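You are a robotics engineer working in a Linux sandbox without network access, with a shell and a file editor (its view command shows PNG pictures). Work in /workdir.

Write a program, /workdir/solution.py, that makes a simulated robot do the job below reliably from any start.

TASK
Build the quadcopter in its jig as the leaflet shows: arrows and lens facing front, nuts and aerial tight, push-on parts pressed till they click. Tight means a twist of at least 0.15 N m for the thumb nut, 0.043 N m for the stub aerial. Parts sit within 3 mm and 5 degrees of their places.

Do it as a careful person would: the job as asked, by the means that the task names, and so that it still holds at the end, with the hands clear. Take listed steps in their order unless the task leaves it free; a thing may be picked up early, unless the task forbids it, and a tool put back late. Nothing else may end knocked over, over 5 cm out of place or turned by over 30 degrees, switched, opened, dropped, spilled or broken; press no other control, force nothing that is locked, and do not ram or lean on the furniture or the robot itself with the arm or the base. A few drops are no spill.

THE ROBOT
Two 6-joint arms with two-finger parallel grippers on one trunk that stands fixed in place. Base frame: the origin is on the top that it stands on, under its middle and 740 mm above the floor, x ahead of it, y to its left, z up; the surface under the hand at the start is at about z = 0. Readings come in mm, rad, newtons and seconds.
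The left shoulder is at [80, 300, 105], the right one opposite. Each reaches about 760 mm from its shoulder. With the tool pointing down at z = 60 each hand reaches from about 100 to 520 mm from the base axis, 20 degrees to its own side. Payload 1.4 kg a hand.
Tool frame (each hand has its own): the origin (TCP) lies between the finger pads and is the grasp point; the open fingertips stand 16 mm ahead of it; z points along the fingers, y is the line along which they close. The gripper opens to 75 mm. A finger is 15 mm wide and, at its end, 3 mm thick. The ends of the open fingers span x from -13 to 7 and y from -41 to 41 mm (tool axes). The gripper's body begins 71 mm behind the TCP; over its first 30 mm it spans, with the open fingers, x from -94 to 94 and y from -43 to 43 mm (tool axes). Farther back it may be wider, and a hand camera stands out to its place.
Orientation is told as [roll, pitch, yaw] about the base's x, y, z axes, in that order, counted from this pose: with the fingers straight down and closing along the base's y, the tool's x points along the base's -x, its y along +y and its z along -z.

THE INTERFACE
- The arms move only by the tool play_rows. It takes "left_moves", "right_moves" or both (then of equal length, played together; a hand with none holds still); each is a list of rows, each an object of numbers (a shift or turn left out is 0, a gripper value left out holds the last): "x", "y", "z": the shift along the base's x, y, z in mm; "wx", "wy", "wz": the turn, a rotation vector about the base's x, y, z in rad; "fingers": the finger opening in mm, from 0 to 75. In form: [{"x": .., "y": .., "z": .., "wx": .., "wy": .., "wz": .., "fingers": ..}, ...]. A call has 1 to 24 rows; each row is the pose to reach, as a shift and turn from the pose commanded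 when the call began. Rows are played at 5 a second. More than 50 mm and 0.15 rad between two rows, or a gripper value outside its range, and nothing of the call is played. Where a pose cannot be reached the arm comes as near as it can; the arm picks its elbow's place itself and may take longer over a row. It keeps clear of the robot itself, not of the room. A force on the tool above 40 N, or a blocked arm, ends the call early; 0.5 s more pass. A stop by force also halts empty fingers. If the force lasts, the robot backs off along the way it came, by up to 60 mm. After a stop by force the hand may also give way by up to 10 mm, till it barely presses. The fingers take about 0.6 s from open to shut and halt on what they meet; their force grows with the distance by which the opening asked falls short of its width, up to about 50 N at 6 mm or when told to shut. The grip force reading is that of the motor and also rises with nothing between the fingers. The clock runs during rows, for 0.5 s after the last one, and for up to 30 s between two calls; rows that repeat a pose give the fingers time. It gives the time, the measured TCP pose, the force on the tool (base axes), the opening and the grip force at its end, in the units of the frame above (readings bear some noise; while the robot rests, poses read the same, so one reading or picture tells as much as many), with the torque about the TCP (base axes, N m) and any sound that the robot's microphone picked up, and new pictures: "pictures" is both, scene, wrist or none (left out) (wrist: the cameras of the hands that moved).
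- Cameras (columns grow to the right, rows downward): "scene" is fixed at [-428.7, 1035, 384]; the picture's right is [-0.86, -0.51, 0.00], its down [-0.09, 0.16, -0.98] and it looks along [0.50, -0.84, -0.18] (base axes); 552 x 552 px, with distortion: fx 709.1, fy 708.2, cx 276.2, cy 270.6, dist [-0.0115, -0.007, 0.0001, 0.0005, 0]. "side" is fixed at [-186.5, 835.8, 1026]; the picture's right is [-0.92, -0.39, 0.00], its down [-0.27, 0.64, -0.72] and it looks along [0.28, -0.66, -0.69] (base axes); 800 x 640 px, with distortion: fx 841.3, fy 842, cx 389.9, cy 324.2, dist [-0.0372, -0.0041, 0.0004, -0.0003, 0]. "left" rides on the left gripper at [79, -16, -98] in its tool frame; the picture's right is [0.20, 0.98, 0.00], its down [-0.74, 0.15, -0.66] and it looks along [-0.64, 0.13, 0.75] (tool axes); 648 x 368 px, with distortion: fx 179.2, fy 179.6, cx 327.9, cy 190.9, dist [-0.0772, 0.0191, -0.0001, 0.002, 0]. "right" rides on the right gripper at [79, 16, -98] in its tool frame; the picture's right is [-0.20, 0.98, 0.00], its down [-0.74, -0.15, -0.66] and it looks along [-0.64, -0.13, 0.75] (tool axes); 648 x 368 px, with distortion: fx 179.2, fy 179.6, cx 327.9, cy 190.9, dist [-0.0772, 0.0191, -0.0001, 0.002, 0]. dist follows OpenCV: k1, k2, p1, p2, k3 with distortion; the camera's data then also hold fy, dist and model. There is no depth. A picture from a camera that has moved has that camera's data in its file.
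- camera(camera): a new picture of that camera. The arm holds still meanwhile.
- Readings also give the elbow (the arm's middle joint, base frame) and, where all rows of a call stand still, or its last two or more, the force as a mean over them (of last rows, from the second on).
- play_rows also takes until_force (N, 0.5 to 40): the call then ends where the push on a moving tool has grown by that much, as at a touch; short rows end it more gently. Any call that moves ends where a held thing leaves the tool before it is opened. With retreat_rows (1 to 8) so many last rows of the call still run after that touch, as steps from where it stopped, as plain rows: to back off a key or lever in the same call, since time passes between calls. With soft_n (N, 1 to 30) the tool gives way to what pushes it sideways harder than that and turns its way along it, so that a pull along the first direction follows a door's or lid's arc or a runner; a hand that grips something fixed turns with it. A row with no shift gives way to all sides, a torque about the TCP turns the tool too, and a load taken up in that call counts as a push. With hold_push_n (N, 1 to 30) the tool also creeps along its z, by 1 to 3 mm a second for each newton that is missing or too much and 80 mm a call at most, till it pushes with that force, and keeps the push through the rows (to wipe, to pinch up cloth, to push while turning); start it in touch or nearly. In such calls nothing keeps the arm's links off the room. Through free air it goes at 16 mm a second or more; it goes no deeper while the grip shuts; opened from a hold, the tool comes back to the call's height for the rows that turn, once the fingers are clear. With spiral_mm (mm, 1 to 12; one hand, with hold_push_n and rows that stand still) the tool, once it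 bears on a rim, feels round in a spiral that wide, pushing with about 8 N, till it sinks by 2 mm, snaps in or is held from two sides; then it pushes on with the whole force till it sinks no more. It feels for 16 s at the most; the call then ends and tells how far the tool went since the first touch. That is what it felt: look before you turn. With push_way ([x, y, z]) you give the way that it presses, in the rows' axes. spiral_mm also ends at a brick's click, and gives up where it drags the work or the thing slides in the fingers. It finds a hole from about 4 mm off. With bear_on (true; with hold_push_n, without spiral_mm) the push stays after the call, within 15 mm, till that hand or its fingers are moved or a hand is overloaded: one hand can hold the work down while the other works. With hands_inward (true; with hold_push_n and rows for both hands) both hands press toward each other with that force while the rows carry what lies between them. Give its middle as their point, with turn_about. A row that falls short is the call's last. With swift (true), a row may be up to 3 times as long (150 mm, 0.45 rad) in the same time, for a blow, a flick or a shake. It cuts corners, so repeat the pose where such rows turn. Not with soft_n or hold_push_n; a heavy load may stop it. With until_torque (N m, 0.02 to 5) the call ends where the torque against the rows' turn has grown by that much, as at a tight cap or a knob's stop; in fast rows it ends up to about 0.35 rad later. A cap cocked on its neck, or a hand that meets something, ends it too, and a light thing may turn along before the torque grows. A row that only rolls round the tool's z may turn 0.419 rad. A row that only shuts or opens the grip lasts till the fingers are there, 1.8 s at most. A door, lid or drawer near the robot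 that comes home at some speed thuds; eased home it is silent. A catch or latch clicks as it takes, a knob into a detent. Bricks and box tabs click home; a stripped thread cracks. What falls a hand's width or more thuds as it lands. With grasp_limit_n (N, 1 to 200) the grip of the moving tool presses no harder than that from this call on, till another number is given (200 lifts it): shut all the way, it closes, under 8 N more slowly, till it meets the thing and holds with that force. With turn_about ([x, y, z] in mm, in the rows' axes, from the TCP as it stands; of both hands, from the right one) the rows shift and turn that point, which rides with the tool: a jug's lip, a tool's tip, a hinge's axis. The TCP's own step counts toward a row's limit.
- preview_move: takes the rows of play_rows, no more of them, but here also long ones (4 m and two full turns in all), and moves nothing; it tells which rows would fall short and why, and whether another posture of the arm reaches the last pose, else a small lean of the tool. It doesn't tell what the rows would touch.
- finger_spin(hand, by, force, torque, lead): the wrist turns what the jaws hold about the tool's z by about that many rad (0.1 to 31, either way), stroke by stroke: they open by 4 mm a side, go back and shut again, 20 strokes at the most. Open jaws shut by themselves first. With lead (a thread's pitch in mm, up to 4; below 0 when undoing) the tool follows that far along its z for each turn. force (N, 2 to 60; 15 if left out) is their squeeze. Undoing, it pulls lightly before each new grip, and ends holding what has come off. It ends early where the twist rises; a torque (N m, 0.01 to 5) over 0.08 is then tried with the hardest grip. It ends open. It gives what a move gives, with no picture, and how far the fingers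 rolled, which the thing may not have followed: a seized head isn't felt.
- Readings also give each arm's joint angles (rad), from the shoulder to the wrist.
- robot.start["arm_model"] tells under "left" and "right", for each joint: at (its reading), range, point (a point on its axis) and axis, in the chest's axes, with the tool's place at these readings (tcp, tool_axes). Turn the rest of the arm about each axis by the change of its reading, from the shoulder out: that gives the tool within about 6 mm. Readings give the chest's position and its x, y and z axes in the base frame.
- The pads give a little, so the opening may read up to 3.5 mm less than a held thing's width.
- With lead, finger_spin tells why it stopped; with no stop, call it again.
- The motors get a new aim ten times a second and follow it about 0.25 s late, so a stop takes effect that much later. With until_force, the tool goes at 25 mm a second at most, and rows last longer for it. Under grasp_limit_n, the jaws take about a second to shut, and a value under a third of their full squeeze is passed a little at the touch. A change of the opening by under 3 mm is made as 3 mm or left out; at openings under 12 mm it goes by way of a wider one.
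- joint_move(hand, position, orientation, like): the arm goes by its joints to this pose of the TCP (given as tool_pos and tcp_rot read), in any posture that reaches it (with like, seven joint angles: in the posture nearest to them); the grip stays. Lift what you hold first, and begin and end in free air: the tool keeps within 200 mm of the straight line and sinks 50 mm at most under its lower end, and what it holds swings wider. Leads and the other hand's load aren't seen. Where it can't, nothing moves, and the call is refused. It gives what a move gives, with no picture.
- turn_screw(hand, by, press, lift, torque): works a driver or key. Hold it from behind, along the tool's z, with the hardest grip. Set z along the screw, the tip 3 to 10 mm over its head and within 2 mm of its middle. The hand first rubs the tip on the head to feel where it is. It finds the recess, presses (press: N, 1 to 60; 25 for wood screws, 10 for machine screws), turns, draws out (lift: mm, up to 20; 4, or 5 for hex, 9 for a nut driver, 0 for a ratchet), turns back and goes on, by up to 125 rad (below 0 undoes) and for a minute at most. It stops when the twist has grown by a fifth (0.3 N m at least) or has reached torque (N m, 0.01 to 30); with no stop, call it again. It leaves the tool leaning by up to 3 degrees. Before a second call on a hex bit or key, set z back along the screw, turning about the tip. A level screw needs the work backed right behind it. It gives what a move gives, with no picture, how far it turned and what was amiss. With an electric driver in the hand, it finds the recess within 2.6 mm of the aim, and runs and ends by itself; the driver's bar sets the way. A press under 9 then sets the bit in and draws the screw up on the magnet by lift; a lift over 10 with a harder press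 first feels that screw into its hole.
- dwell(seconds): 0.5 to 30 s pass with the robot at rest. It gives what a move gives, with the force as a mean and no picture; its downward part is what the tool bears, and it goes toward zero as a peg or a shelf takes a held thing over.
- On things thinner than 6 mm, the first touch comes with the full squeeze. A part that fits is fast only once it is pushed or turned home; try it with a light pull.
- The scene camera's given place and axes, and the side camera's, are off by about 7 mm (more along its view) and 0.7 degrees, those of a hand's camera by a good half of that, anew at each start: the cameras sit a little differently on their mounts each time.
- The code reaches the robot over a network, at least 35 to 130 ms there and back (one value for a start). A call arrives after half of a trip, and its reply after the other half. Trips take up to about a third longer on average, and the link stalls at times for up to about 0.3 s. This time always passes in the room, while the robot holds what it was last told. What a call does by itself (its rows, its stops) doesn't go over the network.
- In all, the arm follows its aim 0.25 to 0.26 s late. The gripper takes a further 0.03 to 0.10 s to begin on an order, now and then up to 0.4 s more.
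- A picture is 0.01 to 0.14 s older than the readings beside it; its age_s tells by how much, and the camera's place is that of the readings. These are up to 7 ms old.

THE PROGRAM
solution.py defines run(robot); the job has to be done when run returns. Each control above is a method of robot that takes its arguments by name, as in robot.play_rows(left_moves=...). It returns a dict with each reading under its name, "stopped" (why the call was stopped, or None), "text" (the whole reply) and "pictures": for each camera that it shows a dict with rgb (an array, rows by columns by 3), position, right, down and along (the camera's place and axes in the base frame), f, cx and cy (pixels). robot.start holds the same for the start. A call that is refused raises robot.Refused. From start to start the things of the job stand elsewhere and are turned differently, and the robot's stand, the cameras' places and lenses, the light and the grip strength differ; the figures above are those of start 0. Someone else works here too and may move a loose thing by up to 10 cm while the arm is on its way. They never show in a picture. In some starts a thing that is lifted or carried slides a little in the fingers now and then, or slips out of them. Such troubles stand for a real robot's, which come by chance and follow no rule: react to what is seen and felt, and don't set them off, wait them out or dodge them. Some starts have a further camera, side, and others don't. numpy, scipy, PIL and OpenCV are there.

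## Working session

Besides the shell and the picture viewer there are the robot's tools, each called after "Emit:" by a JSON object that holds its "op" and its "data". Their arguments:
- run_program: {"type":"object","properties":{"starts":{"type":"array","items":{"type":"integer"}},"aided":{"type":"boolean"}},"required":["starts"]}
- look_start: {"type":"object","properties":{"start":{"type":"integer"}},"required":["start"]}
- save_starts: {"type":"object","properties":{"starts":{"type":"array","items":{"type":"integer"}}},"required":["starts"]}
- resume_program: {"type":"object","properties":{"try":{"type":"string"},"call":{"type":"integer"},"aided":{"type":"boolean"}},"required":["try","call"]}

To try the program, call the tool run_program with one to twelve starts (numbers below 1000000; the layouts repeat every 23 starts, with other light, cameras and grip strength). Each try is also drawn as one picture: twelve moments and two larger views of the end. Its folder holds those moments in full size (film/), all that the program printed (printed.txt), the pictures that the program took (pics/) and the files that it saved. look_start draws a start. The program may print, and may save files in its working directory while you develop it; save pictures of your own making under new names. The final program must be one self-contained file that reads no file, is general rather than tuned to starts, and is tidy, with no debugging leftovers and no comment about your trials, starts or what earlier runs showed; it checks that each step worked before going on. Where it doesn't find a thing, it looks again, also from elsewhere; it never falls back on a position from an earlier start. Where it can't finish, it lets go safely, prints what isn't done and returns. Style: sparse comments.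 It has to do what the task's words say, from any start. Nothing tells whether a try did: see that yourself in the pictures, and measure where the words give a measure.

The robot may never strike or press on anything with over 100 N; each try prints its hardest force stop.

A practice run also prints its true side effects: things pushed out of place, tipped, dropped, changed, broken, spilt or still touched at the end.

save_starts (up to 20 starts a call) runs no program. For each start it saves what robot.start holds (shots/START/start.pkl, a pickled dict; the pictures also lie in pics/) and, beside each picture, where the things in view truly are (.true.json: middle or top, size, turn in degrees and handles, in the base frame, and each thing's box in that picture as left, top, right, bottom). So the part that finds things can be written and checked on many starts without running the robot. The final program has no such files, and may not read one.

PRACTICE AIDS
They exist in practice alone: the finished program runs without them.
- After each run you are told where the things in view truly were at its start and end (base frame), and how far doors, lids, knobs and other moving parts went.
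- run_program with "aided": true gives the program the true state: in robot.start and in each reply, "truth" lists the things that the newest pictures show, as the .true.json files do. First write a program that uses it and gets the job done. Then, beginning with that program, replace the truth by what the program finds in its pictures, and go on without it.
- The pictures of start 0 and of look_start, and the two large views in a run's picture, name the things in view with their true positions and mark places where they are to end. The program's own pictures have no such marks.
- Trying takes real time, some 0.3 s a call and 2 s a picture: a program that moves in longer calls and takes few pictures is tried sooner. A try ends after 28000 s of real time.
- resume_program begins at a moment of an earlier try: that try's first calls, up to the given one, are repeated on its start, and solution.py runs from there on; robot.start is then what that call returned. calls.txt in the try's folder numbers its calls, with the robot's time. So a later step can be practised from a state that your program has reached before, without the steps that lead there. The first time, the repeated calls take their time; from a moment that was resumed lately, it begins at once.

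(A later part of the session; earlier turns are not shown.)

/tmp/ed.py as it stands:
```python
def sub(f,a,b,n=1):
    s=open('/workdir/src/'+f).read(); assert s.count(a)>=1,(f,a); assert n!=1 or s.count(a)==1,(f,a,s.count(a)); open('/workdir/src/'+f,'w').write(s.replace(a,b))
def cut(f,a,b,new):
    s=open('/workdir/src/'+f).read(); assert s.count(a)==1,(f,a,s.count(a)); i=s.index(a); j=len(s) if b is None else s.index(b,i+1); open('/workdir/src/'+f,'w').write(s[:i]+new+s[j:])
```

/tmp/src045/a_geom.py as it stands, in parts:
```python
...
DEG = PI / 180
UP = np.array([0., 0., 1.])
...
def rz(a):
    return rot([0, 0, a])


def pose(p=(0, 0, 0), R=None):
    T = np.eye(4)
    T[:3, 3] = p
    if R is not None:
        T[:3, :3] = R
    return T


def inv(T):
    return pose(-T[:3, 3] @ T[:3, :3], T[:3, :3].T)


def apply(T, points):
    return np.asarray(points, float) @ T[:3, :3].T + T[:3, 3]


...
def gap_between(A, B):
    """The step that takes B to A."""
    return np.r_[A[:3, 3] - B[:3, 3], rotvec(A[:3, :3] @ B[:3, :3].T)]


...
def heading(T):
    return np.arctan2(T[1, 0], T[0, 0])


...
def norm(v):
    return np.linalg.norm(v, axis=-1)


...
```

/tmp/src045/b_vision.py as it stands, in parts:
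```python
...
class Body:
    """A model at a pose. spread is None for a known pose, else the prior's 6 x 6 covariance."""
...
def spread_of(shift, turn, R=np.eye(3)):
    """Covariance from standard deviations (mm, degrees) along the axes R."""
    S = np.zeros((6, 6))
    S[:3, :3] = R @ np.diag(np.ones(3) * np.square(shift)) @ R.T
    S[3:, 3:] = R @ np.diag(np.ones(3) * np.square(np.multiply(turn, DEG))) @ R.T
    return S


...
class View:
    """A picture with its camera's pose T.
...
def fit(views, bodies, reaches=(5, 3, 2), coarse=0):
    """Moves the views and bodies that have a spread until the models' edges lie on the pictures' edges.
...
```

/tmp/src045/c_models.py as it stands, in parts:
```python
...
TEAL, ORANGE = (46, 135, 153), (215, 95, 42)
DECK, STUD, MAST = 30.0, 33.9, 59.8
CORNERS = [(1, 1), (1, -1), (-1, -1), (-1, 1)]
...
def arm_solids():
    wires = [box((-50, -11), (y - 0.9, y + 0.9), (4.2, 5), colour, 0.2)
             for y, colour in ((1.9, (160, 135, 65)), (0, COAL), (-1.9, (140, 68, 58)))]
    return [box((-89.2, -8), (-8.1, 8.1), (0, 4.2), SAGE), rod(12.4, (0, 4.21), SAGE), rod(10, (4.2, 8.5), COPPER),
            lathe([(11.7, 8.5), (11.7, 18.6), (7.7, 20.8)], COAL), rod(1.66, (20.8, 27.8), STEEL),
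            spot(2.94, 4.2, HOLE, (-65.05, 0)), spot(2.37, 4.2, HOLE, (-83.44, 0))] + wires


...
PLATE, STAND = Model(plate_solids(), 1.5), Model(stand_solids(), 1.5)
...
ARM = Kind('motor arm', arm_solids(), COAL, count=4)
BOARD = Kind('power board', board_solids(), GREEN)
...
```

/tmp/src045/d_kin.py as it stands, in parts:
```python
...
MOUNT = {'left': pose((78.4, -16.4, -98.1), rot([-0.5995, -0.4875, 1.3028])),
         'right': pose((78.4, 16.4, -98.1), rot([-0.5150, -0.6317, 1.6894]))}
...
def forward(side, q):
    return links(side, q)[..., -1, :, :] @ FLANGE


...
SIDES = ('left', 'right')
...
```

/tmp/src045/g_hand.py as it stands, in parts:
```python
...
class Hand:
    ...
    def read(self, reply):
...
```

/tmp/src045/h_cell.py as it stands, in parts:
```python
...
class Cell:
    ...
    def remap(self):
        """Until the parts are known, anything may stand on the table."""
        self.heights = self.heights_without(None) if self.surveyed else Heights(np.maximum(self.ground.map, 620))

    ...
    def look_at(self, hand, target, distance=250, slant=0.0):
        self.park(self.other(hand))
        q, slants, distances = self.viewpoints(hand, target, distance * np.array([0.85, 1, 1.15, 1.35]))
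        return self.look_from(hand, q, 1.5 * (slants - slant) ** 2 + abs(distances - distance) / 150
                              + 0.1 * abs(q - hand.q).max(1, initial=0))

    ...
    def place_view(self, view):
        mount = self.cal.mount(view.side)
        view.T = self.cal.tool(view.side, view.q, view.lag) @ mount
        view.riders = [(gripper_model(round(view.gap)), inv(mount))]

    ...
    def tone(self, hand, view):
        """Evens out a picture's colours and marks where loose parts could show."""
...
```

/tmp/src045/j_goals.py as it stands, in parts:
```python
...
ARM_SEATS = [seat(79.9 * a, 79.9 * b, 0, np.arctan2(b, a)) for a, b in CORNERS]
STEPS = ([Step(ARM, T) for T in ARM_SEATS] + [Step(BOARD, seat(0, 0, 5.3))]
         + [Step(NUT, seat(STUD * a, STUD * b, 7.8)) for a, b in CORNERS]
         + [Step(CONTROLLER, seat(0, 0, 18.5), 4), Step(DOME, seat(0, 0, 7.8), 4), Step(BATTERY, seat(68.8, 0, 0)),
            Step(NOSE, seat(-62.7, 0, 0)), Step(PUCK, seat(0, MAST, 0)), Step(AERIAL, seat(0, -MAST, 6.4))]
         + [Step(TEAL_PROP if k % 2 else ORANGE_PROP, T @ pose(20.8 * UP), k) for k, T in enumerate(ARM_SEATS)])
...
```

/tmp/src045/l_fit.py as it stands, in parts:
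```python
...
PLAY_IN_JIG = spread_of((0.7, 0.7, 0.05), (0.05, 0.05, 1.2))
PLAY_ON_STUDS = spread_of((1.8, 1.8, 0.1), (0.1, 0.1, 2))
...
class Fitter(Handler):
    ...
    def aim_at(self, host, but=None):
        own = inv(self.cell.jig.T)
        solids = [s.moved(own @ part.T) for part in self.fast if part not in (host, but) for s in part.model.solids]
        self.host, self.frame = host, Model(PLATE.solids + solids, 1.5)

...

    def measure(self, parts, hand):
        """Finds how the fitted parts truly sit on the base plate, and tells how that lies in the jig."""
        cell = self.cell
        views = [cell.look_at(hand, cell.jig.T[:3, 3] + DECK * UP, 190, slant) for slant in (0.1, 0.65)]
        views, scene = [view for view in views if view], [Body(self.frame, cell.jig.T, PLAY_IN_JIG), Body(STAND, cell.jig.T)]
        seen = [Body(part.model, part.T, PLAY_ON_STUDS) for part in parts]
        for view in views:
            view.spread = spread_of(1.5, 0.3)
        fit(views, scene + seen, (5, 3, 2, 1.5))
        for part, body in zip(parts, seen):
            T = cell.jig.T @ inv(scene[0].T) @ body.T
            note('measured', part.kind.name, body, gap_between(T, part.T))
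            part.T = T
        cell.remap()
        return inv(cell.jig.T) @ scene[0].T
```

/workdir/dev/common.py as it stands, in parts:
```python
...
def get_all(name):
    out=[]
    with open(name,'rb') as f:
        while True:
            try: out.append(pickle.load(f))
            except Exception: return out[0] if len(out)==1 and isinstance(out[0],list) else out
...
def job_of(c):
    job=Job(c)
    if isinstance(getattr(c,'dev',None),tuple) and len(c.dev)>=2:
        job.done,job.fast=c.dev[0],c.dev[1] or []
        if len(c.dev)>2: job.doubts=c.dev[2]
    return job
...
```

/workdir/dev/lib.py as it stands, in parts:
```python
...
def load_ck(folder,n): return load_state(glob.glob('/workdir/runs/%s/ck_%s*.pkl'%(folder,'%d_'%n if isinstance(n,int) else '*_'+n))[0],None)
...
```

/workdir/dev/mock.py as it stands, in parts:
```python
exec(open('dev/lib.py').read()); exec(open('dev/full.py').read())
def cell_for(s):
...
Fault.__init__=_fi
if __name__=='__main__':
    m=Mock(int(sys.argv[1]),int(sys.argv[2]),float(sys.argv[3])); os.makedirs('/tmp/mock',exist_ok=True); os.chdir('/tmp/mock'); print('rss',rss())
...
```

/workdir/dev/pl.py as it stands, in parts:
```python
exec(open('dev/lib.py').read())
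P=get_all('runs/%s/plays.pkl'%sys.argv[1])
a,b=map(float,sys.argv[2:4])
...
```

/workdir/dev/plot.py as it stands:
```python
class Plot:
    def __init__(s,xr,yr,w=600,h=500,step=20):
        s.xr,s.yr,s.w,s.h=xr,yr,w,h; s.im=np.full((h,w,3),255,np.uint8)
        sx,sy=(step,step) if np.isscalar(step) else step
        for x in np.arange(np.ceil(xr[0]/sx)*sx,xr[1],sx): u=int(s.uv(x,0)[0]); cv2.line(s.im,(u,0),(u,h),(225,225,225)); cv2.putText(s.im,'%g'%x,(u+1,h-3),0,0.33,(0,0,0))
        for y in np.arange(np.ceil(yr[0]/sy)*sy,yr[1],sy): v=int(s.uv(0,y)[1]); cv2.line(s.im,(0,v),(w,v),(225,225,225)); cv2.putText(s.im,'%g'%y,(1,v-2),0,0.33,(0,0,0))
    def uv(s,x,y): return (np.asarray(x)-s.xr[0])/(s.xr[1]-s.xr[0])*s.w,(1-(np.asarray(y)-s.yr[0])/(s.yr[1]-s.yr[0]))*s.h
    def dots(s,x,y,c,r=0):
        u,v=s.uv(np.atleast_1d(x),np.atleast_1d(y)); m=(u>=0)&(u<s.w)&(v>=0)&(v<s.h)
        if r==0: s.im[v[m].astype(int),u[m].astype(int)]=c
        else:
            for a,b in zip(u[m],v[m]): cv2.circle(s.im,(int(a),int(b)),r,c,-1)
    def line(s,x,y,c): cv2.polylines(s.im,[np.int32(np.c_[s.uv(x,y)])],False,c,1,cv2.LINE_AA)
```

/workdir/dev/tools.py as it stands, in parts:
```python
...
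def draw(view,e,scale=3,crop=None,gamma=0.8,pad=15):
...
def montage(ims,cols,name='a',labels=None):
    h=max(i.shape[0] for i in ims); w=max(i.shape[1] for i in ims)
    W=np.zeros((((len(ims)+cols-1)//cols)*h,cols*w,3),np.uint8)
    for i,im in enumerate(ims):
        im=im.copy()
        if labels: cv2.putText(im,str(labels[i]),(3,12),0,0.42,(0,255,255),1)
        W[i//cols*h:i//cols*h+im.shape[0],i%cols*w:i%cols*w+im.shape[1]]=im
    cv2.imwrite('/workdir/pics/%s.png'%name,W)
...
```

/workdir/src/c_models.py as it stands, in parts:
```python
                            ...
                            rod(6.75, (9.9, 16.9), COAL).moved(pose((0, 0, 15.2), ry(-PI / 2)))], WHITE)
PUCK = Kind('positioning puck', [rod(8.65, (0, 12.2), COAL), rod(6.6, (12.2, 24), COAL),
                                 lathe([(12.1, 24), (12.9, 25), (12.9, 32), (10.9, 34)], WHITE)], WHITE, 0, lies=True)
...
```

```bash
cd /workdir; cat > dev/meas.py <<'E'
exec(open('dev/lib.py').read())
def views_at(folder,cell,calls):
    P={p['n']:p for p in get_all('runs/%s/plays.pkl'%folder)}
    J={f:json.load(open(f)) for f in glob.glob('runs/%s/pics/*.json'%folder)}
    out=[]
    for n in calls:
        p=P[n]; C=forward(p['side'],p['q'])@MOUNT[p['side']]
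        fs=[f for f in J if p['side'] in f and 'position' in J[f]]
        f=min(fs,key=lambda f:norm(np.array(J[f]['position'])-C[:3,3])+50*norm(np.array(J[f]['along'])-C[:3,2])+0.02*abs(int(os.path.basename(f).split('_')[0])-1.15*n))
        h=cell.hands[SIDES.index(p['side'])]
        v=View(dict(J[f],rgb=cv2.imread(f[:-4]+'png')[...,::-1]),np.eye(4)); v.side,v.q,v.lag,v.gap=p['side'],p['q'],0,p['gap']; v.file=f
        cell.place_view(v); cell.tone(h,v); out.append(v)
    return out
def measure_views(folder,tag):
    n=int(os.path.basename(glob.glob('runs/%s/ck_*_%s.pkl'%(folder,tag))[0]).split('_')[1]); cell=load_ck(folder,tag)
    P=[p['n'] for p in get_all('runs/%s/plays.pkl'%folder) if p['n']<=n and len(p['aims'])==1 and not p['fingers']][-2:]
    return cell,views_at(folder,cell,P)
if __name__=='__main__':
    ims=[]
    for a in sys.argv[1:]:
        folder,tag=a.split(':'); cell,views=measure_views(folder,tag); parts=cell.dev[0][:5]
        print([v.file for v in views])
        scene=[Body(PLATE,cell.jig.T,PLAY_IN_JIG),Body(STAND,cell.jig.T)]; seen=[Body(p.model,cell.jig.T@s.seat,PLAY_ON_STUDS) for p,s in zip(parts,STEPS)]
        for v in views: v.spread=spread_of(1.5,0.3)
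        E=fit(views,scene+seen,(5,3,2,1.5))
        print([(round(b.support,2),int(b.extent)) for b in seen])
        for v,e in zip(views,E): ims+=[draw(v,None,2,(130,0,520,368)),draw(v,e,2,(130,0,520,368))]
    montage(ims,2)
E
python dev/meas.py 045_start103:s6
```

```text
['runs/045_start103/pics/376_left.json', 'runs/045_start103/pics/378_left.json']
[(np.float64(0.43), 472), (np.float64(0.59), 663), (np.float64(0.72), 436), (np.float64(0.25), 904), (np.float64(0.57), 2128)]
```

View /workdir/pics/a.png

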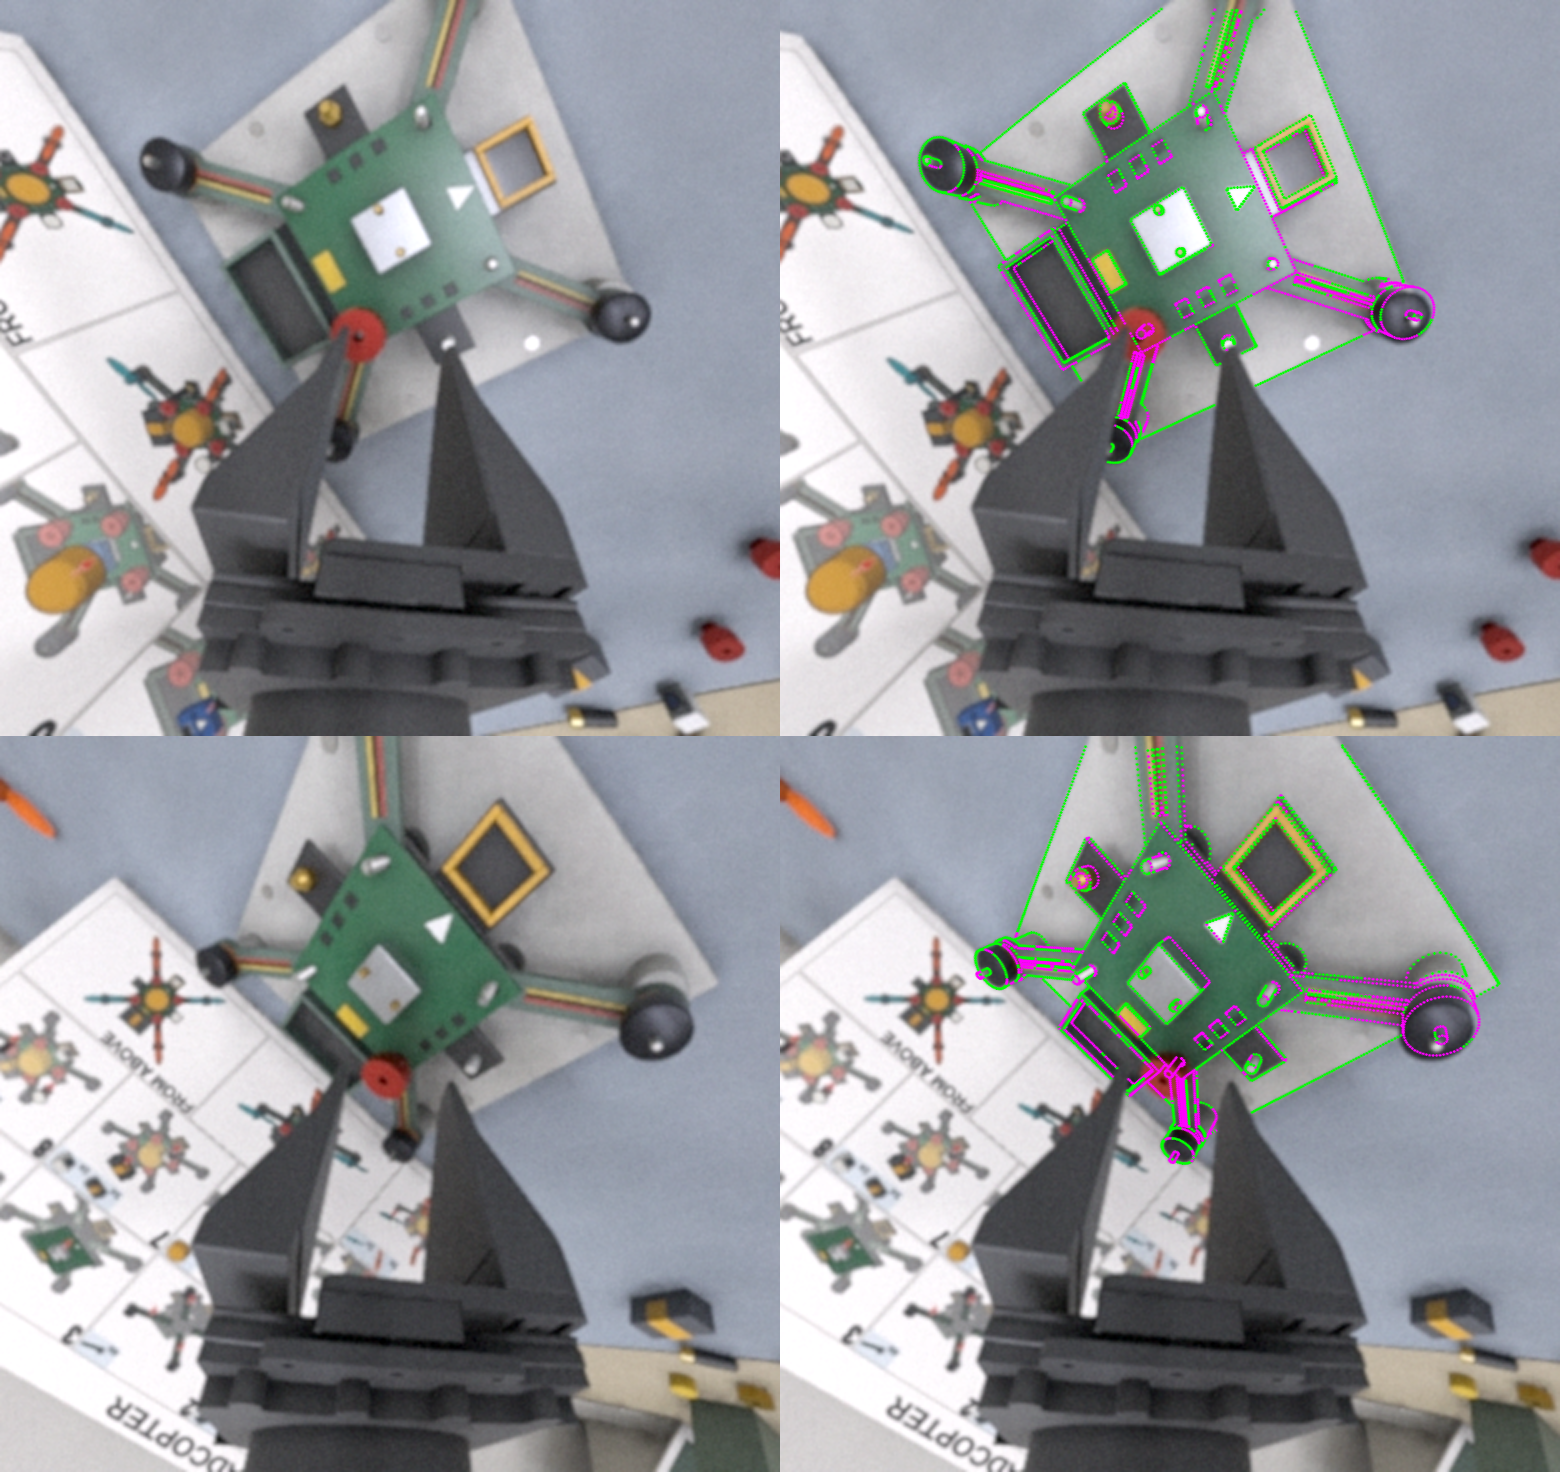

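```bash
cd /workdir; cat > /tmp/e.py <<'E'
exec(open('/tmp/ed.py').read())
cut('l_fit.py','    def measure(self, parts, hand):',None,'''    def swung_arms(self, views, scene):
        """The motor arms, each swung round its stud as suits the views best."""
        tries = []
        for swing in np.arange(-3, 4) * 2 * DEG:
            tries.append([])
            for seat in ARM_SEATS:
                T = scene[0].T @ seat @ pose((-STUD_TO_MOTOR, 0, 0), rz(swing)) @ pose((STUD_TO_MOTOR, 0, 0))
                way = 2 * DEG * np.r_[STUD_TO_MOTOR * T[:3, 1], UP]
                tries[-1].append(Body(ARM.model, T, spread_of((0.7, 0.7, 0.1), (0.1, 0.1, 0.4)) + np.outer(way, way)))
            fit(views, tries[-1] + [Body(body.model, body.T, tracked=False) for body in scene], (3, 2, 1.5))
        return [max(arms, key=lambda arm: arm.support) for arms in zip(*tries)]

    def measure(self, parts, hand):
        """Finds how the arms and the board truly sit on the base plate, and tells how that lies in the jig."""
        cell, jig = self.cell, self.cell.jig.T
        views = list(filter(None, (cell.look_at(hand, jig[:3, 3] + DECK * UP, 190, slant) for slant in (0.1, 0.65))))
        scene = [Body(self.frame, jig, PLAY_IN_JIG), Body(STAND, jig), Body(BOARD.model, parts[4].T, PLAY_ON_STUDS)]
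        for view in views:
            view.spread = spread_of(1.5, 0.3)
        fit(views, scene + [Body(ARM.model, arm.T, tracked=False) for arm in parts[:4]], (5, 3, 2, 1.5))
        for view in views:
            view.spread = None
        for part, body in zip(parts, self.swung_arms(views, scene) + scene[2:]):
            T = jig @ inv(scene[0].T) @ body.T
            note('measured', part.kind.name, body, gap_between(T, part.T))
            part.T = T
        cell.remap()
        return inv(jig) @ scene[0].T
''')
sub('c_models.py','DECK, STUD, MAST = 30.0, 33.9, 59.8','DECK, STUD, MAST, STUD_TO_MOTOR = 30.0, 33.9, 59.8, 65.05')
sub('c_models.py','(-65.05, 0)','(-STUD_TO_MOTOR, 0)')
E
cat /tmp/ed.py; python /tmp/e.py; tail -35 src/l_fit.py | head -5
cat > /tmp/t1.py <<'E'
__name__='x'; exec(open('dev/meas.py').read())
note=lambda *a:None
for folder in sys.argv[1:]:
  for tag in ('s6','s9'):
    try: cell,views=measure_views(folder,tag)
    except Exception as e: print(folder,tag,'none'); continue
    job=job_of(cell); job.fast=[]; job.aim_at(None); it=iter(views); cell.look_at=lambda *a:next(it); cell.remap=lambda:None
    old=[apply(inv(cell.jig.T@s),p.T[:3,3])[1] for p,s in zip(job.done,ARM_SEATS)]
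    sup=[]; note=lambda t,n,b,g: sup.append(b.support)
    t=time.time(); stop=job.measure(job.done[:5],None)
    print(folder,tag,'old',np.round(old,1),'new',np.round([apply(inv(cell.jig.T@s),p.T[:3,3])[1] for p,s in zip(job.done,ARM_SEATS)],1),'sup',np.round(sup,2),'turn',np.round([heading(p.T@inv(s))/DEG+heading(stop)/DEG for p,s in zip(job.done,ARM_SEATS)],1)-round(heading(cell.jig.T)/DEG,1),'%.1fs'%(time.time()-t))
E
python /tmp/t1.py $(cd runs; ls -d 045_*)
```

```text
def sub(f,a,b,n=1):
    s=open('/workdir/src/'+f).read(); assert s.count(a)>=1,(f,a); assert n!=1 or s.count(a)==1,(f,a,s.count(a)); open('/workdir/src/'+f,'w').write(s.replace(a,b))
def cut(f,a,b,new):
    s=open('/workdir/src/'+f).read(); assert s.count(a)==1,(f,a,s.count(a)); i=s.index(a); j=len(s) if b is None else s.index(b,i+1); open('/workdir/src/'+f,'w').write(s[:i]+new+s[j:])
            views += filter(None, [view])
        cell.find_again([part], views)
        if cell.missing(part.kind):
            cell.parts.append(part)
            cell.remap()
045_start100 s6 old [ 1.7 -0.5 -0.4 -1.3] new [ 1.8 -0.6 -0.9 -1.4] sup [0.5  0.69 0.84 0.71 0.61] turn [ 0.7 -1.5 -2.  -1.2] 1.9s
045_start100 s9 old [ 1.9 -1.  -0.8 -0.7] new [ 1.8 -1.1 -1.  -0.7] sup [0.66 0.62 0.5  0.6  0.44] turn [ 0.9 -1.7 -1.8 -1.4] 2.0s
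045_start103 s6 old [-0.7 -0.5  0.4 -0.6] new [-1.1 -0.6  0.2 -4.6] sup [0.44 0.59 0.71 0.58 0.57] turn [-1.5 -1.1 -1.1 -3.9] 1.7s
045_start103 s9 old [-0.4 -0.5  0.6 -4.2] new [-0.7 -0.6  0.5 -4.9] sup [0.41 0.51 0.57 0.53 0.44] turn [-1.3 -1.2 -0.9 -4.2] 1.4s
045_start105 s6 old [ 0.3 -0.6  0.5 -0.8] new [ 0.3 -0.6  0.3 -1. ] sup [0.45 0.65 0.72 0.63 0.57] turn [-0.4 -1.2 -1.1 -0.9] 1.7s
045_start105 s9 old [ 0.4 -0.4  0.5 -1.3] new [-0.1 -0.4  0.2 -1.4] sup [0.4  0.63 0.72 0.61 0.48] turn [-0.9 -0.7 -1.1 -0.9] 1.8s
045_start107 s6 old [-0.3  0.1  1.4  1.4] new [-0.4 -0.1  1.6 -4.9] sup [0.5  0.69 0.8  0.7  0.6 ] turn [-0.6 -1.1  0.5 -4.2] 2.0s
045_start107 s9 old [-0.2  0.1  1.3  0.2] new [-0.1  0.   1.1 -4.8] sup [0.53 0.58 0.59 0.63 0.43] turn [ 0.3 -0.4  0.4 -3.2] 2.0s
045_start108 s6 old [ 0.8  0.2  0.6 -1.5] new [ 0.8  0.3  0.4 -1.7] sup [0.5  0.69 0.62 0.66 0.56] turn [ 0.3 -0.8 -1.  -1.6] 1.7s
045_start108 s9 old [ 0.9  0.3  1.9 -0.8] new [ 0.8  0.2  2.  -0.9] sup [0.53 0.57 0.65 0.61 0.5 ] turn [ 0.2 -0.8  0.2 -0.8] 1.5s
045_start109 s6 old [-1.5 -1.1  0.4  0.4] new [-2.3 -1.2  0.1 -4.4] sup [0.47 0.7  0.77 0.68 0.57] turn [-2.4 -1.8 -1.2 -3.6] 1.4s
045_start109 s9 old [-2.3 -1.6  0.1  0.1] new [-2.5 -1.6  0.1 -5.1] sup [0.47 0.63 0.74 0.66 0.48] turn [-2.6 -2.  -0.4 -4.3] 1.8s
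045_start111 s6 old [ 0.8  0.7 -0.3  0.7] new [ 0.9  0.7 -0.4 -5. ] sup [0.44 0.68 0.7  0.7  0.55] turn [ 0.5  0.  -1.1 -4. ] 1.9s
045_start111 s9 old [0.7 0.6 0.6 0.9] new [ 0.6  0.6  0.7 -4.4] sup [0.54 0.58 0.69 0.63 0.48] turn [-0.2  0.1 -0.5 -3.8] 1.4s
045_start112 s6 old [ 0.6  0.5 -0.2 -1.9] new [ 0.5  0.4 -0.2 -2. ] sup [0.54 0.71 0.85 0.72 0.61] turn [-0.4 -0.8 -0.8 -2.1] 1.5s
045_start112 s9 old [ 0.4  0.3 -0.5 -2.1] new [ 0.5  0.2 -1.  -2.3] sup [0.46 0.66 0.76 0.69 0.49] turn [ 0.1 -0.9 -1.9 -2.4] 1.3s
045_start114 s6 old [ 1.7 -0.8  0.1 -1.5] new [ 1.7 -0.9 -0.1 -1.6] sup [0.5  0.69 0.83 0.7  0.6 ] turn [ 1.1 -1.2 -1.2 -1.7] 1.6s
045_start114 s9 old [ 1.7 -0.8 -0.3 -2.2] new [ 1.2 -0.9 -0.6 -2.3] sup [0.43 0.66 0.76 0.65 0.49] turn [ 0.2 -1.2 -1.6 -2. ] 1.3s
045_start93 s6 old [ 0.7 -0.5  0.1 -0.4] new [ 0.6 -0.6 -0.2 -0.6] sup [0.45 0.66 0.78 0.66 0.59] turn [-0.3 -1.  -1.  -0.3] 1.3s
045_start93 s9 old [ 1.1 -0.4 -0.5 -0.5] new [ 0.6 -0.4 -0.7 -0.7] sup [0.47 0.57 0.59 0.59 0.43] turn [-0.5 -0.9 -1.2 -0.3] 1.3s
045_start96 s6 old [-0.7  0.2  1.9  0.1] new [-0.9  0.2  2.1  0. ] sup [0.53 0.73 0.84 0.73 0.62] turn [-1.4 -0.9  0.9 -0.2] 1.4s
045_start96 s9 old [-0.9  0.3  2.1  0.3] new [-1.   0.1  1.5  0.2] sup [0.54 0.64 0.77 0.7  0.48] turn [-1.3 -1.   0.  -0.1] 1.4s
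045_start98 s6 none
045_start98 s9 none
```

```bash
cd /workdir; tail -32 runs/045_start98/log.txt | cut -c1-170; ls runs/045_start98/pics | wc -l;  ls runs/045_start98/pics/*.png | sort -V | tail -75 | tr '\n' ' ' | sed 's/runs.045_start98.pics.//g'; cat src/f_find.py; sed -n 90,150p src/c_models.py
```

```text
fitted #15 sup 0.65 ext 287 match 0.37 shown 0.86 [-0.8 -1.5 -0.2  0.  -0.1 -0.8]
## step 2 call 206 t 575 cpu 246 rss 270
== motor arm [552. 382.] left last cost 5.0 pen 0.0 tilt 27/27 t 574.6
hover #16 sup 0.64 ext 816 match 0.39 shown 1.00 [-0.   0.7  0.  -0.  -0.  -0.3] gap 29.9 F [-0.6  0.   0.8]
closed #17 sup 0.61 ext 793 match 0.40 shown 0.99 [-0.7  0.2  0.  -0.   0.   0. ] gap 15.0 F [-1.9 -0.2  2.3] [-0.5 -0.4 -1.  -0.2  0.1 -0. ]
goal [315.8 -59.1  30. ]
jig #18 sup 0.55 ext 1175 [-0.6 -0.5  0.3 -0.2  0.  -0. ] [ 0.3  0.1 -0.  -0.   0.  -0.2]
held #19 sup 0.51 ext 751 match 0.32 shown 0.99 [-0.1 -0.2  0.2  0.1 -0.2  0. ] [0.67 0.57] slid 0.0
jig #20 sup 0.54 ext 1252 [ 0.3 -0.1 -0.1 -0.2 -0.1  0. ] [ 0.2  0.1 -0.  -0.   0.  -0.3]
held #21 sup 0.48 ext 764 match 0.35 shown 0.99 [-0.  -0.1  0.2  0.1 -0.1 -0. ] [0.66 0.56] slid 0.0
lined up [-0.1 -0.1 22.7 -0.1 -0.1 -0.4] [0. 0. 0.]
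lowered [-0.5 -0.2 14.6  0.2  0.1  0.2] gap 15.0 F [0.  1.  0.3]  TRUE [[331.0, -33.0, 60.0], -135.0, 0]
lowered [-0.2  0.  -1.1  0.3  0.2  0.3] gap 15.0 F [ 0.4 -0.1  2.2]  TRUE [[331.0, -33.0, 44.0], -135.0, 0]
fitted #22 sup 0.54 ext 763 match 0.37 shown 0.98 [-1.1  1.4 -0.5 -0.9  0.5 -0.8]
## step 3 call 239 t 622 cpu 248 rss 270
!!!! GIVEUP no motor arm is to be found
Traceback (most recent call last):
  File "solution.py", line 2567, in finish_run
    job.build(); job.look_over()
    ~~~~~~~~~^^
  File "solution.py", line 2414, in build
    part = self.do_step(step)
  File "solution.py", line 2557, in _ds
    try: return _do_step(self,step)
                ~~~~~~~~^^^^^^^^^^^
  File "solution.py", line 2338, in do_step
    (part, leg), home = self.choose(step), step.kind not in (*PUSHED, *THREADS)
                        ~~~~~~~~~~~^^^^^^
  File "solution.py", line 2311, in choose
    raise GiveUp(f'no {step.kind.name} is {"within reach" if plans else "to be found"}')
sol.GiveUp: no motor arm is to be found
END t 1247 cpu 628 rss 270
312
282_left.png 284_left.png 288_left.png 292_left.png 295_left.png 297_left.png 299_left.png 302_right.png 304_right.png 306_right.png 308_right.png 312_right.png 316_left.png 318_left.png 320_left.png 322_left.png 324_left.png 327_left.png 329_left.png 333_right.png 335_right.png 337_right.png 339_right.png 341_right.png 343_right.png 348_left.png 350_left.png 354_left.png 358_left.png 360_left.png 362_left.png 366_left.png 372_right.png 374_right.png 376_right.png 378_right.png 380_right.png 384_left.png 386_left.png 390_left.png 393_left.png 395_left.png 397_left.png 399_left.png 403_right.png 405_right.png 407_right.png 409_right.png 411_right.png 413_right.png 417_left.png 419_left.png 423_left.png 427_left.png 429_left.png 431_left.png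 435_left.png 440_right.png 443_right.png 445_right.png 447_right.png 449_right.png 452_left.png 455_left.png 459_left.png 462_left.png 464_left.png 466_left.png 468_left.png 471_right.png 473_right.png 475_right.png 477_right.png 479_right.png 482_right.png 

# ---------------------------------------------------------------- finding things in a picture

def likeness(seen, wanted, slack=0.33):
    """How well (0 to 1) tones match, allowing for shade and sheen."""
    d, depth = seen - wanted, norm(wanted[..., 1:])
    way = unit(wanted[..., 1:] + 1e-6)
    along, across = (d[..., 1:] * way).sum(-1), d[..., 1] * way[..., 1] - d[..., 2] * way[..., 0]
    return np.exp(-0.5 * ((d[..., 0] / slack) ** 2 + (along / (0.05 + 0.3 * depth)) ** 2
                          + (across / (0.05 + 0.13 * depth)) ** 2))


def grid(lo, hi, step):
    return np.stack(np.meshgrid(np.arange(lo[0], hi[0], step), np.arange(lo[1], hi[1], step)), -1)


def reduced(view, shape):
    return cv2.resize(np.float32(view.exposure.raw), shape[::-1], interpolation=cv2.INTER_AREA)


def even_out(view, on_table, table_colour):
    """Scales the picture so that the table has its usual colour everywhere; on_table marks every fourth pixel."""
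    d = tones(reduced(view, on_table.shape)) - tones(table_colour)
    plain = on_table & (norm(d[..., 1:]) < 0.06) & (abs(d[..., 0]) < 0.6)
    usual = np.median(d[plain, 0]) if plain.sum() > 100 else 0
    shade = cv2.medianBlur(np.uint8(128 + 200 * np.where(plain, d[..., 0], usual)), 25)
    view.exposure = Exposure(view.exposure.raw, TABLE / table_colour, np.exp(cv2.blur(np.float32(shade), (9, 9)) / 200 - 0.64))


def blots(view, colour, mask=True):
    """Patches of a colour within the mask: middle and area in pixels."""
    colour, layers = np.array(colour, float), view.layers()
    shades = colour, 0.68 * colour, 0.6 * colour + 0.3 * colour.mean()
    like = np.max([likeness(layers.tones, np.float32(tones(shade))) for shade in shades], 0)
    found = np.uint8((like * (1 - layers.bare) > 0.45) & mask)
    found = cv2.morphologyEx(found, cv2.MORPH_CLOSE, np.ones((3, 3)))
    if (colour == WHITE).all():  # parts them from the table's thin pale edge
        found = cv2.morphologyEx(found, cv2.MORPH_OPEN, np.ones((4, 4)))
    _, _, stats, middles = cv2.connectedComponentsWithStats(found)
    return [(m, a) for m, a in zip(middles[1:], stats[1:, cv2.CC_STAT_AREA]) if a >= 12]


class Look:
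    """What a body would look like in a view, on a thinned-out set of pixels."""

    def __init__(self, view, body, pixels=500, others=()):
        uv = view.project(apply(body.T, body.model.corners))
        lo, hi = np.clip(uv.min(0) - 3, -60, view.size), np.clip(uv.max(0) + 4, 1, view.size + 60)
        step = max(1.0, np.sqrt(np.prod(np.maximum(hi - lo, 1)) / pixels))
        uv = grid(lo, np.maximum(hi, lo + 1), step)
        which, solid, depth, colour = view.trace([body, *others], view.rays(uv))
        own = (which == 0).reshape(uv.shape[:2])
        self.whole = (view.trace([body], view.rays(uv))[0] == 0).sum() if others else own.sum()
        self.uv, self.colour = uv[own], colour[which == 0]
        self.area = (step * depth[which == 0].mean() / view.focal[0]) ** 2 if own.any() else 0.0

    def scores(self, view, shifts, glares=()):
        """Per shift and pixel: 1 where the picture shows the body, below 0 where it shows bare table."""
        uv, wanted = self.uv + shifts[:, None], tones(self.colour)
        tone, bare, vivid = view.sample(uv, 'tones'), view.sample(uv, 'bare'), norm(wanted[:, 1:]) > 0.3
        like = np.max([likeness(tone, wanted)] + [0.8 * vivid * likeness(tone, tones(np.minimum(self.colour + glare, 255)), 0.2)
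                                                  for glare in glares], 0)
        return (like * (1 - bare) - (1 - like) * (0.1 + 0.6 * bare)) * view.inside(uv, 0)


def resting(kind, rest, at, turn):
    return pose([at[0], at[1], 0], rz(turn)) @ kind.rests[rest]


def laid_flat(kind, rest, T):
    return resting(kind, rest, apply(T, kind.middle), heading(T @ inv(kind.rests[rest])))


def guesses(view, kind, rest, middle, reach):
    """Poses in which a part would account for a patch of colour, the likeliest first."""
    T = kind.rests[rest]
    key = apply(T, kind.key_middle)
    at = view.on_plane(middle, key[2])[0]
    span = 2 * PI / (kind.fold or 1) if rest == 0 else 2 * PI
    turns = [0] if not kind.fold and abs(T[2, 2]) > 0.9 else np.arange(0, span - 0.01, 5 * DEG if kind.radius > 40 else 15 * DEG)
    shifts = grid((-reach, -reach), (reach + 0.1, reach + 0.1), reach / 3).reshape(-1, 2)
    found = []
    for turn in turns:
        body = Body(kind.model, resting(kind, rest, at - rz(turn) @ key, turn))
        look = Look(view, body)
        if len(look.uv) > 5:
            total = look.scores(view, shifts).sum(1) * look.area
            found.append((total.max(), turn, shifted(body.T, view.on_plane(middle + shifts[total.argmax()], key[2])[0] - at)))
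    kept = []
    for total, turn, T in sorted(found, key=lambda f: -f[0]):
        if total > 0.8 * max(f[0] for f in found) and all(abs(wrap(turn - t, span)) > 0.7 for t, _ in kept):
            kept.append((turn, T))
    return [T for _, T in kept[:4]]


class Part(Body):
    """state is loose, held or fitted; rest tells in which of its kind's ways a loose part lies."""

    def __init__(self, kind, T, rest=0):
        super().__init__(kind.model, T)
        self.kind, self.rest, self.state = kind, rest, 'loose'

    def middle(self):
        return apply(self.T, self.kind.middle)

    def looks_right(self):
        return self.shown > 0.5 and self.match > 0.1 and self.support > 0.45 and self.support + self.match > 0.85

    def seems_there(self):
        """A milder test, for a part that is expected and lies in the gripper's shadow."""
        return self.match > -0.15 and self.support + max(self.match, 0) > 0.42

    def is_gone(self):
        """Whether much bare table shows in its place. Glare alone does not make it so."""
        return self.match < -0.22 and self.support < 0.45


def backdrop(bodies, around, within=170):
    return [Body(b.model, b.T, tracked=False) for b in bodies if norm(b.T[:3, 3] - around) < within]


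def refit(view, part, others, shift=4, coarse=0, turn=8):
    """A loose part as this view has it, judged."""
    seen = Part(part.kind, part.T, part.rest)
    seen.spread = spread_of((shift, shift, 0.02), (0.02, 0.02, turn))
    others = backdrop(others, part.T[:3, 3])
    fit([view], [seen, *others], (4, 2.5, 1.5), coarse)
    judge(view, seen, others)
    return seen


def explain(view, middle, area, kinds, others, any_rest=False):
    """The part that best accounts for a patch of colour, or None."""
    found = []
    for kind in kinds:
        scale = view.focal[0] / norm(view.on_plane(middle, 10)[0] - view.T[:3, 3])
        if 0.2 < area / scale ** 2 / kind.key_area < 4.5:
            for rest in range(len(kind.rests)) if any_rest else kind.usual:
                found += [refit(view, Part(kind, T, rest), others)
                          for T in guesses(view, kind, rest, middle, max(3, 0.3 * scale * kind.radius))]
    return max(found, key=lambda part: part.merit * (1 if part.rest in part.kind.usual else 0.7), default=None)


def judge(view, body, others=()):
    """Leaves in the body the share of its area that looks right (match) and that area in square mm (merit)."""
    look = Look(view, body, 2500, view.with_riders(list(others)))
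    scores = look.scores(view, np.zeros((1, 2)), (50, 100))[0]
    body.match = scores.mean() if len(scores) > 5 else 0.0
    body.shown = len(scores) and view.inside(look.uv, 0).mean() * len(scores) / look.whole
    body.merit = scores.sum() * look.area * (0.3 + body.support)


def find_jig(view):
    """The jig in a view whose pose is only roughly known, or None."""
    best = None
    for middle, area in blots(view, YELLOW):
        at = view.on_plane(middle, DECK)[0]
        if not 40 < area * (norm(at - view.T[:3, 3]) / view.focal[0]) ** 2 < 1500 or norm((at[:2] - [300, 0]) / [170, 220]) > 1:
            continue
        for T in guesses(view, JIG, 0, middle, 9):
            rough = Body(JIG.model, T)
            judge(view, rough)
            for farther in (0, -0.07, 0.07) if rough.match > 0.1 else ():
                body = Body(JIG.model, shifted(T, farther * (at - view.T[:3, 3])), spread_of(15, 4))
                fit([view], [body], (10, 7, 5, 4, 3, 2))
                if body.extent > 500 and body.support > (best.support if best else 0.45):
                    best = body
    return best
    a = np.arange(24) * PI / 12
    outline = np.c_[21.2 * np.cos(a), 7.55 * np.sin(a), 0 * a]
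    blade = Solid(np.vstack([outline, 0.7 * outline[::2] + 0.8 * UP, 0.7 * outline[::2] - 0.8 * UP]), colour)
    return [lathe([(6, 0), (6, 13), (0.8, 17)], colour)] + [
        blade.moved(pose(R=rz(turn)) @ pose((22.7, 0, 4.6), rx(twist))) for turn in (0, PI)]


class Kind:
    """A kind of part. fold counts the turns about z after which it looks the same; 0 is for round things."""

    def __init__(self, name, solids, key, fold=1, count=1, lies=False):
        self.name, self.model, self.key, self.fold, self.count = name, Model(solids, 1.5), key, fold, count
        hulls = [ConvexHull(s.points) for s in solids]
        self.middle = np.average(self.model.centres, 0, [h.volume for h in hulls])
        keyed = (self.model.colours == key).all(1)
        self.key_middle = self.model.centres[keyed].mean(0)
        self.key_area = sum(h.area / 4 for h, k in zip(hulls, keyed) if k)
        self.radius = norm(self.model.corners - self.middle).max()
        self.skin = skin(solids, 7)
        self.rests = self.stable_poses()
        self.usual = [k for k, T in enumerate(self.rests) if k == 0 or lies and abs(T[2, 2]) < 0.5]

    def stable_poses(self):
        """The ways it can lie on a table, upright first, with its middle over the origin."""
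        hull, ups = ConvexHull(self.model.corners), [UP]
        heights = -hull.equations @ np.r_[self.middle, 1]
        for k in np.argsort(heights):
            up = -hull.equations[k, :3]
            if (hull.equations @ np.r_[self.middle - up * heights[k], 1]).max() < 1e-3:
                up = up if self.fold else np.array([np.hypot(*up[:2]), 0, up[2]])
                twins = [up, up * [-1, -1, 1]] if self.fold == 2 else [up]
                if max(u @ t for u in ups for t in twins) < 0.85:
                    ups.append(up)
        poses = []
        for up in ups:
            R = rot(unit(np.cross(up, UP) + [0, 1e-7, 0]) * np.arccos(np.clip(up[2], -1, 1)))
            poses.append(pose([*(-R @ self.middle)[:2], -(self.model.corners @ R[2]).min()], R))
        return poses


PLATE, STAND = Model(plate_solids(), 1.5), Model(stand_solids(), 1.5)
JIG = Kind('jig', stand_solids() + plate_solids(), YELLOW)
ARM = Kind('motor arm', arm_solids(), COAL, count=4)
BOARD = Kind('power board', board_solids(), GREEN)
NUT = Kind('thumb nut', [rod(6.7, (0, 9.5), RED), rod(12.5, (9.5, 19), RED), spot(2.5, 19, HOLE), spot(2.5, 0.06, HOLE)],
           RED, 0, 4)
CONTROLLER = Kind('flight controller', controller_solids(), BLUE)
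DOME = Kind('dome cover', [lathe([(27.5, 0), (27.5, 25.6), (24, 33.9), (14, 38.5), (4, 40)], YELLOW)], YELLOW, 0)
BATTERY = Kind('battery', [rounded(14.35, 28, 25.5, 2.5, SLATE), box((-14.6, 14.6), (-8.8, 8.8), (5, 25.7), YELLOW)],
               YELLOW, 2)
NOSE = Kind('nose camera', [rounded(9.9, 10.95, 24, 1.5, WHITE),
                            rod(6.75, (9.9, 16.9), COAL).moved(pose((0, 0, 15.2), ry(-PI / 2)))], WHITE)
PUCK = Kind('positioning puck', [rod(8.65, (0, 12.2), COAL), rod(6.6, (12.2, 24), COAL),
                                 lathe([(12.1, 24), (12.9, 25), (12.9, 32), (10.9, 34)], WHITE)], WHITE, 0, lies=True)
AERIAL = Kind('stub aerial', [rod(7.14, (0, 9.2), BRASS), lathe([(6.92, 9.2), (6.12, 40.5), (4.3, 42)], COAL),
                              spot(3.1, 0.05, HOLE)], COAL, 0, lies=True)
TEAL_PROP = Kind('teal propeller', propeller_solids(TEAL, 0.3), TEAL, 2, 2)
ORANGE_PROP = Kind('orange propeller', propeller_solids(ORANGE, -0.3), ORANGE, 2, 2)
KINDS = [BOARD, DOME, BATTERY, TEAL_PROP, ORANGE_PROP, CONTROLLER, NUT, PUCK, NOSE, ARM, AERIAL]
```

View /workdir/runs/045_start98/film.png

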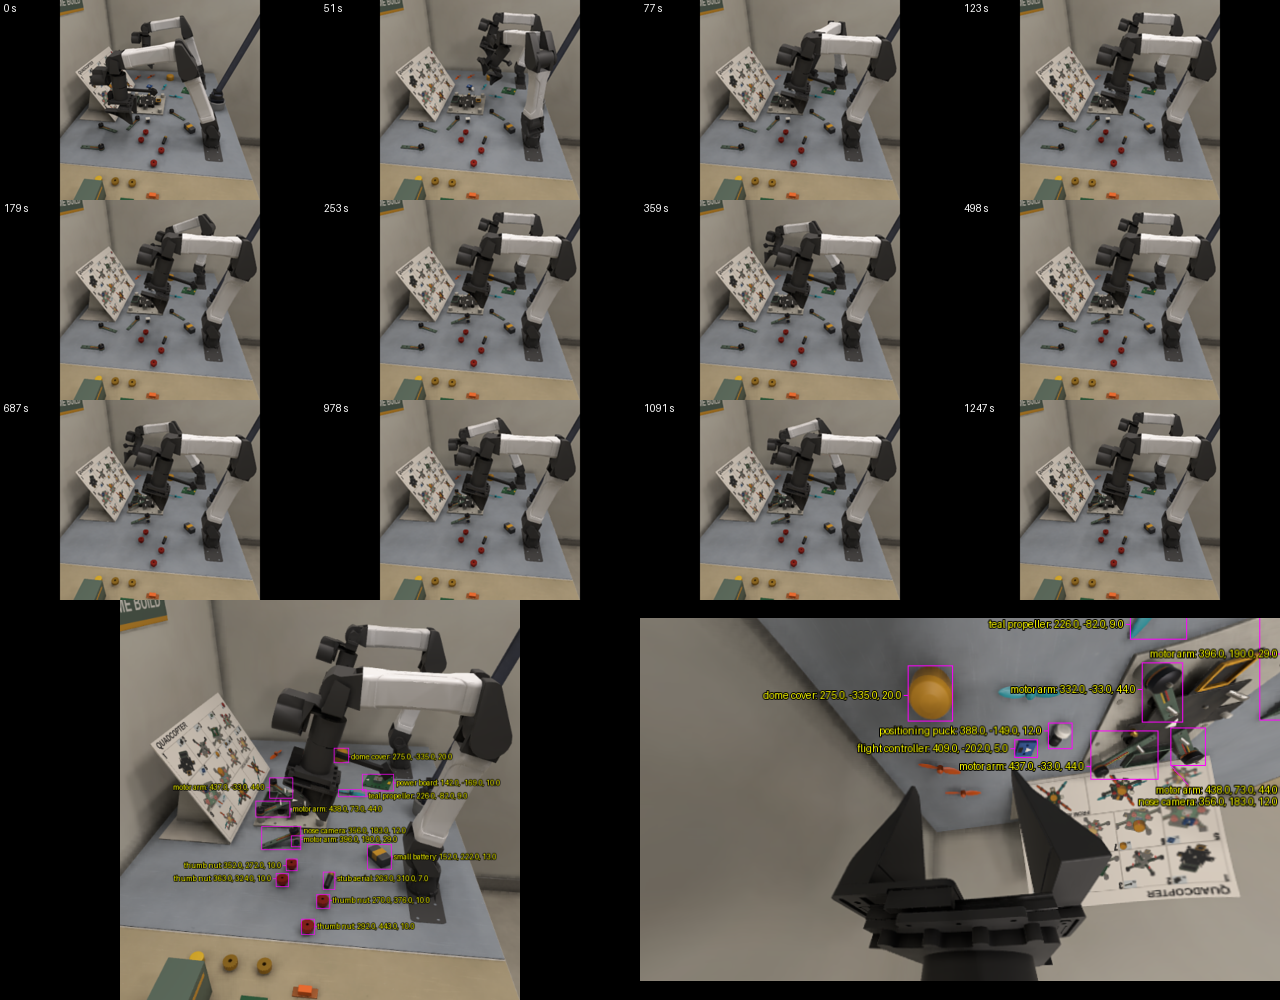

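```bash
cd /workdir; cat > /tmp/t2.py <<'E'
exec(open('dev/lib.py').read())
for f in sorted(glob.glob('runs/0[34]*/log.txt')):
    if 'slipped out' not in open(f).read(): continue
    d=os.path.dirname(f); P=get_all(d+'/plays.pkl'); names=[l.split('the ')[1].split(' has')[0] for l in open(f) if 'slipped out' in l]
    for k,p in enumerate(P):
        if p['stopped']=='raised' and p['gap']<8 and 'left' in p['said'] or p['stopped']=='raised' and P[k-1]['gap']-p['gap']>5:
            j=k
            while j>0 and not (P[j]['fingers'] and 0 in P[j]['fingers'].values()): j-=1
            print(d[5:],names.pop(0) if names else '?','grasp at',forward(P[j]['side'],P[j]['q'])[:3,3].round(),'slip at',forward(p['side'],p['q'])[:3,3].round(),'dt %.1f'%(p['t']-P[j]['t']),'calls',k-j,p['said'][:110])
E
python /tmp/t2.py; grep -B8 -A8 'slipped' runs/045_start98/log.txt | cut -c1-150
```

```text
036_start72 motor arm grasp at [170. 312.  18.] slip at [243. 291.  77.] dt 3.7 calls 3 stopped in row 5 (left hand): the held thing left the tool; the commanded pose is now the measured one
044_start86 motor arm grasp at [169.  28.  20.] slip at [276. -24.  72.] dt 4.6 calls 3 stopped in row 10 (right hand): the held thing left the tool; the commanded pose is now the measured one
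044_start86 motor arm grasp at [226. -35.  21.] slip at [227. -35.  43.] dt 2.3 calls 2 stopped in row 3 (right hand): the held thing left the tool; the commanded pose is now the measured one
044_start90 motor arm grasp at [527. 393.  16.] slip at [177. 120.  43.] dt 7.7 calls 4 stopped in row 17 (left hand): the held thing left the tool; the commanded pose is now the measured one
045_start105 orange propeller grasp at [ 354. -294.   20.] slip at [ 355. -294.   43.] dt 2.1 calls 2 
045_start108 motor arm grasp at [226. 292.  21.] slip at [226. 293.  43.] dt 2.4 calls 2 stopped in row 3 (left hand): the held thing left the tool; the commanded pose is now the measured one
045_start108 positioning puck grasp at [ 346. -237.   20.] slip at [ 339. -202.   50.] dt 3.6 calls 3 stopped in row 4 (right hand): the held thing left the tool; the commanded pose is now the measured one
045_start108 teal propeller grasp at [ 187. -229.   17.] slip at [181.  -0.  42.] dt 4.8 calls 3 stopped in row 10 (right hand): the held thing left the tool; the commanded pose is now the measured one
045_start112 thumb nut grasp at [277. 311.  23.] slip at [377. 162.  90.] dt 4.0 calls 3 stopped in row 7 (left hand): the held thing left the tool; the commanded pose is now the measured one
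045_start98 motor arm grasp at [435. 233.  15.] slip at [406. 188.  66.] dt 6.3 calls 4 stopped in row 11 (left hand): the held thing left the tool; the commanded pose is now the measured one
missing []
## step 0 call 68 t 180 cpu 53 rss 270
== motor arm [430. 187.] left last cost 2.0 pen 0.0 tilt 0/0 t 180.2
hover #0 sup 0.63 ext 762 match 0.46 shown 1.00 [ 0.5 -0.1  0.   0.  -0.  -0.8] gap 29.9 F [ 0.5 -0.2 -1. ]
closed #1 sup 0.48 ext 800 match 0.42 shown 0.98 [ 1.1 -1.  -0.   0.   0.   0.3] gap 15.2 F [ 0.2 -0.1  0.8] [ 2.2  0.2 -0.5 -0.   0.1  0.2]
goal [475.5 100.8  30. ]
Trying again: the motor arm has slipped out.
== motor arm [239. 102.] left last cost 2.1 pen 0.0 tilt 0/0 t 462.5
hover #2 sup 0.66 ext 516 match 0.30 shown 1.00 [ 1.9 -0.4 -0.   0.   0.  -0.3] gap 29.9 F [ 0.8 -1.6 -0.2]
closed #3 sup 0.62 ext 303 match 0.22 shown 0.67 [-0.  -0.1  0.  -0.  -0.   0.1] gap 15.2 F [ 1.5 -0.3  1.8] [-0.3  1.1 -0.3 -0.1 -0.2 -0.1]
goal [475.5 100.8  30. ]
jig #4 sup 0.63 ext 2260 [ 0.  -0.4  0.1 -0.1  0.1 -0.2] [ 0.1 -0.1  0.   0.  -0.   0. ]
held #5 sup 0.62 ext 273 match 0.25 shown 0.67 [-0.1 -0.  -0.1  0.  -0.   0. ] [0.74 0.62] slid 0.0
jig #6 sup 0.63 ext 2366 [ 0.  -0.4  0.4 -0.1  0.1 -0.1] [ 0.1 -0.2  0.   0.  -0.  -0. ]
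held #7 sup 0.63 ext 273 match 0.24 shown 0.67 [-0.1 -0.  -0.1  0.  -0.  -0. ] [0.75 0.63] slid 0.0
```

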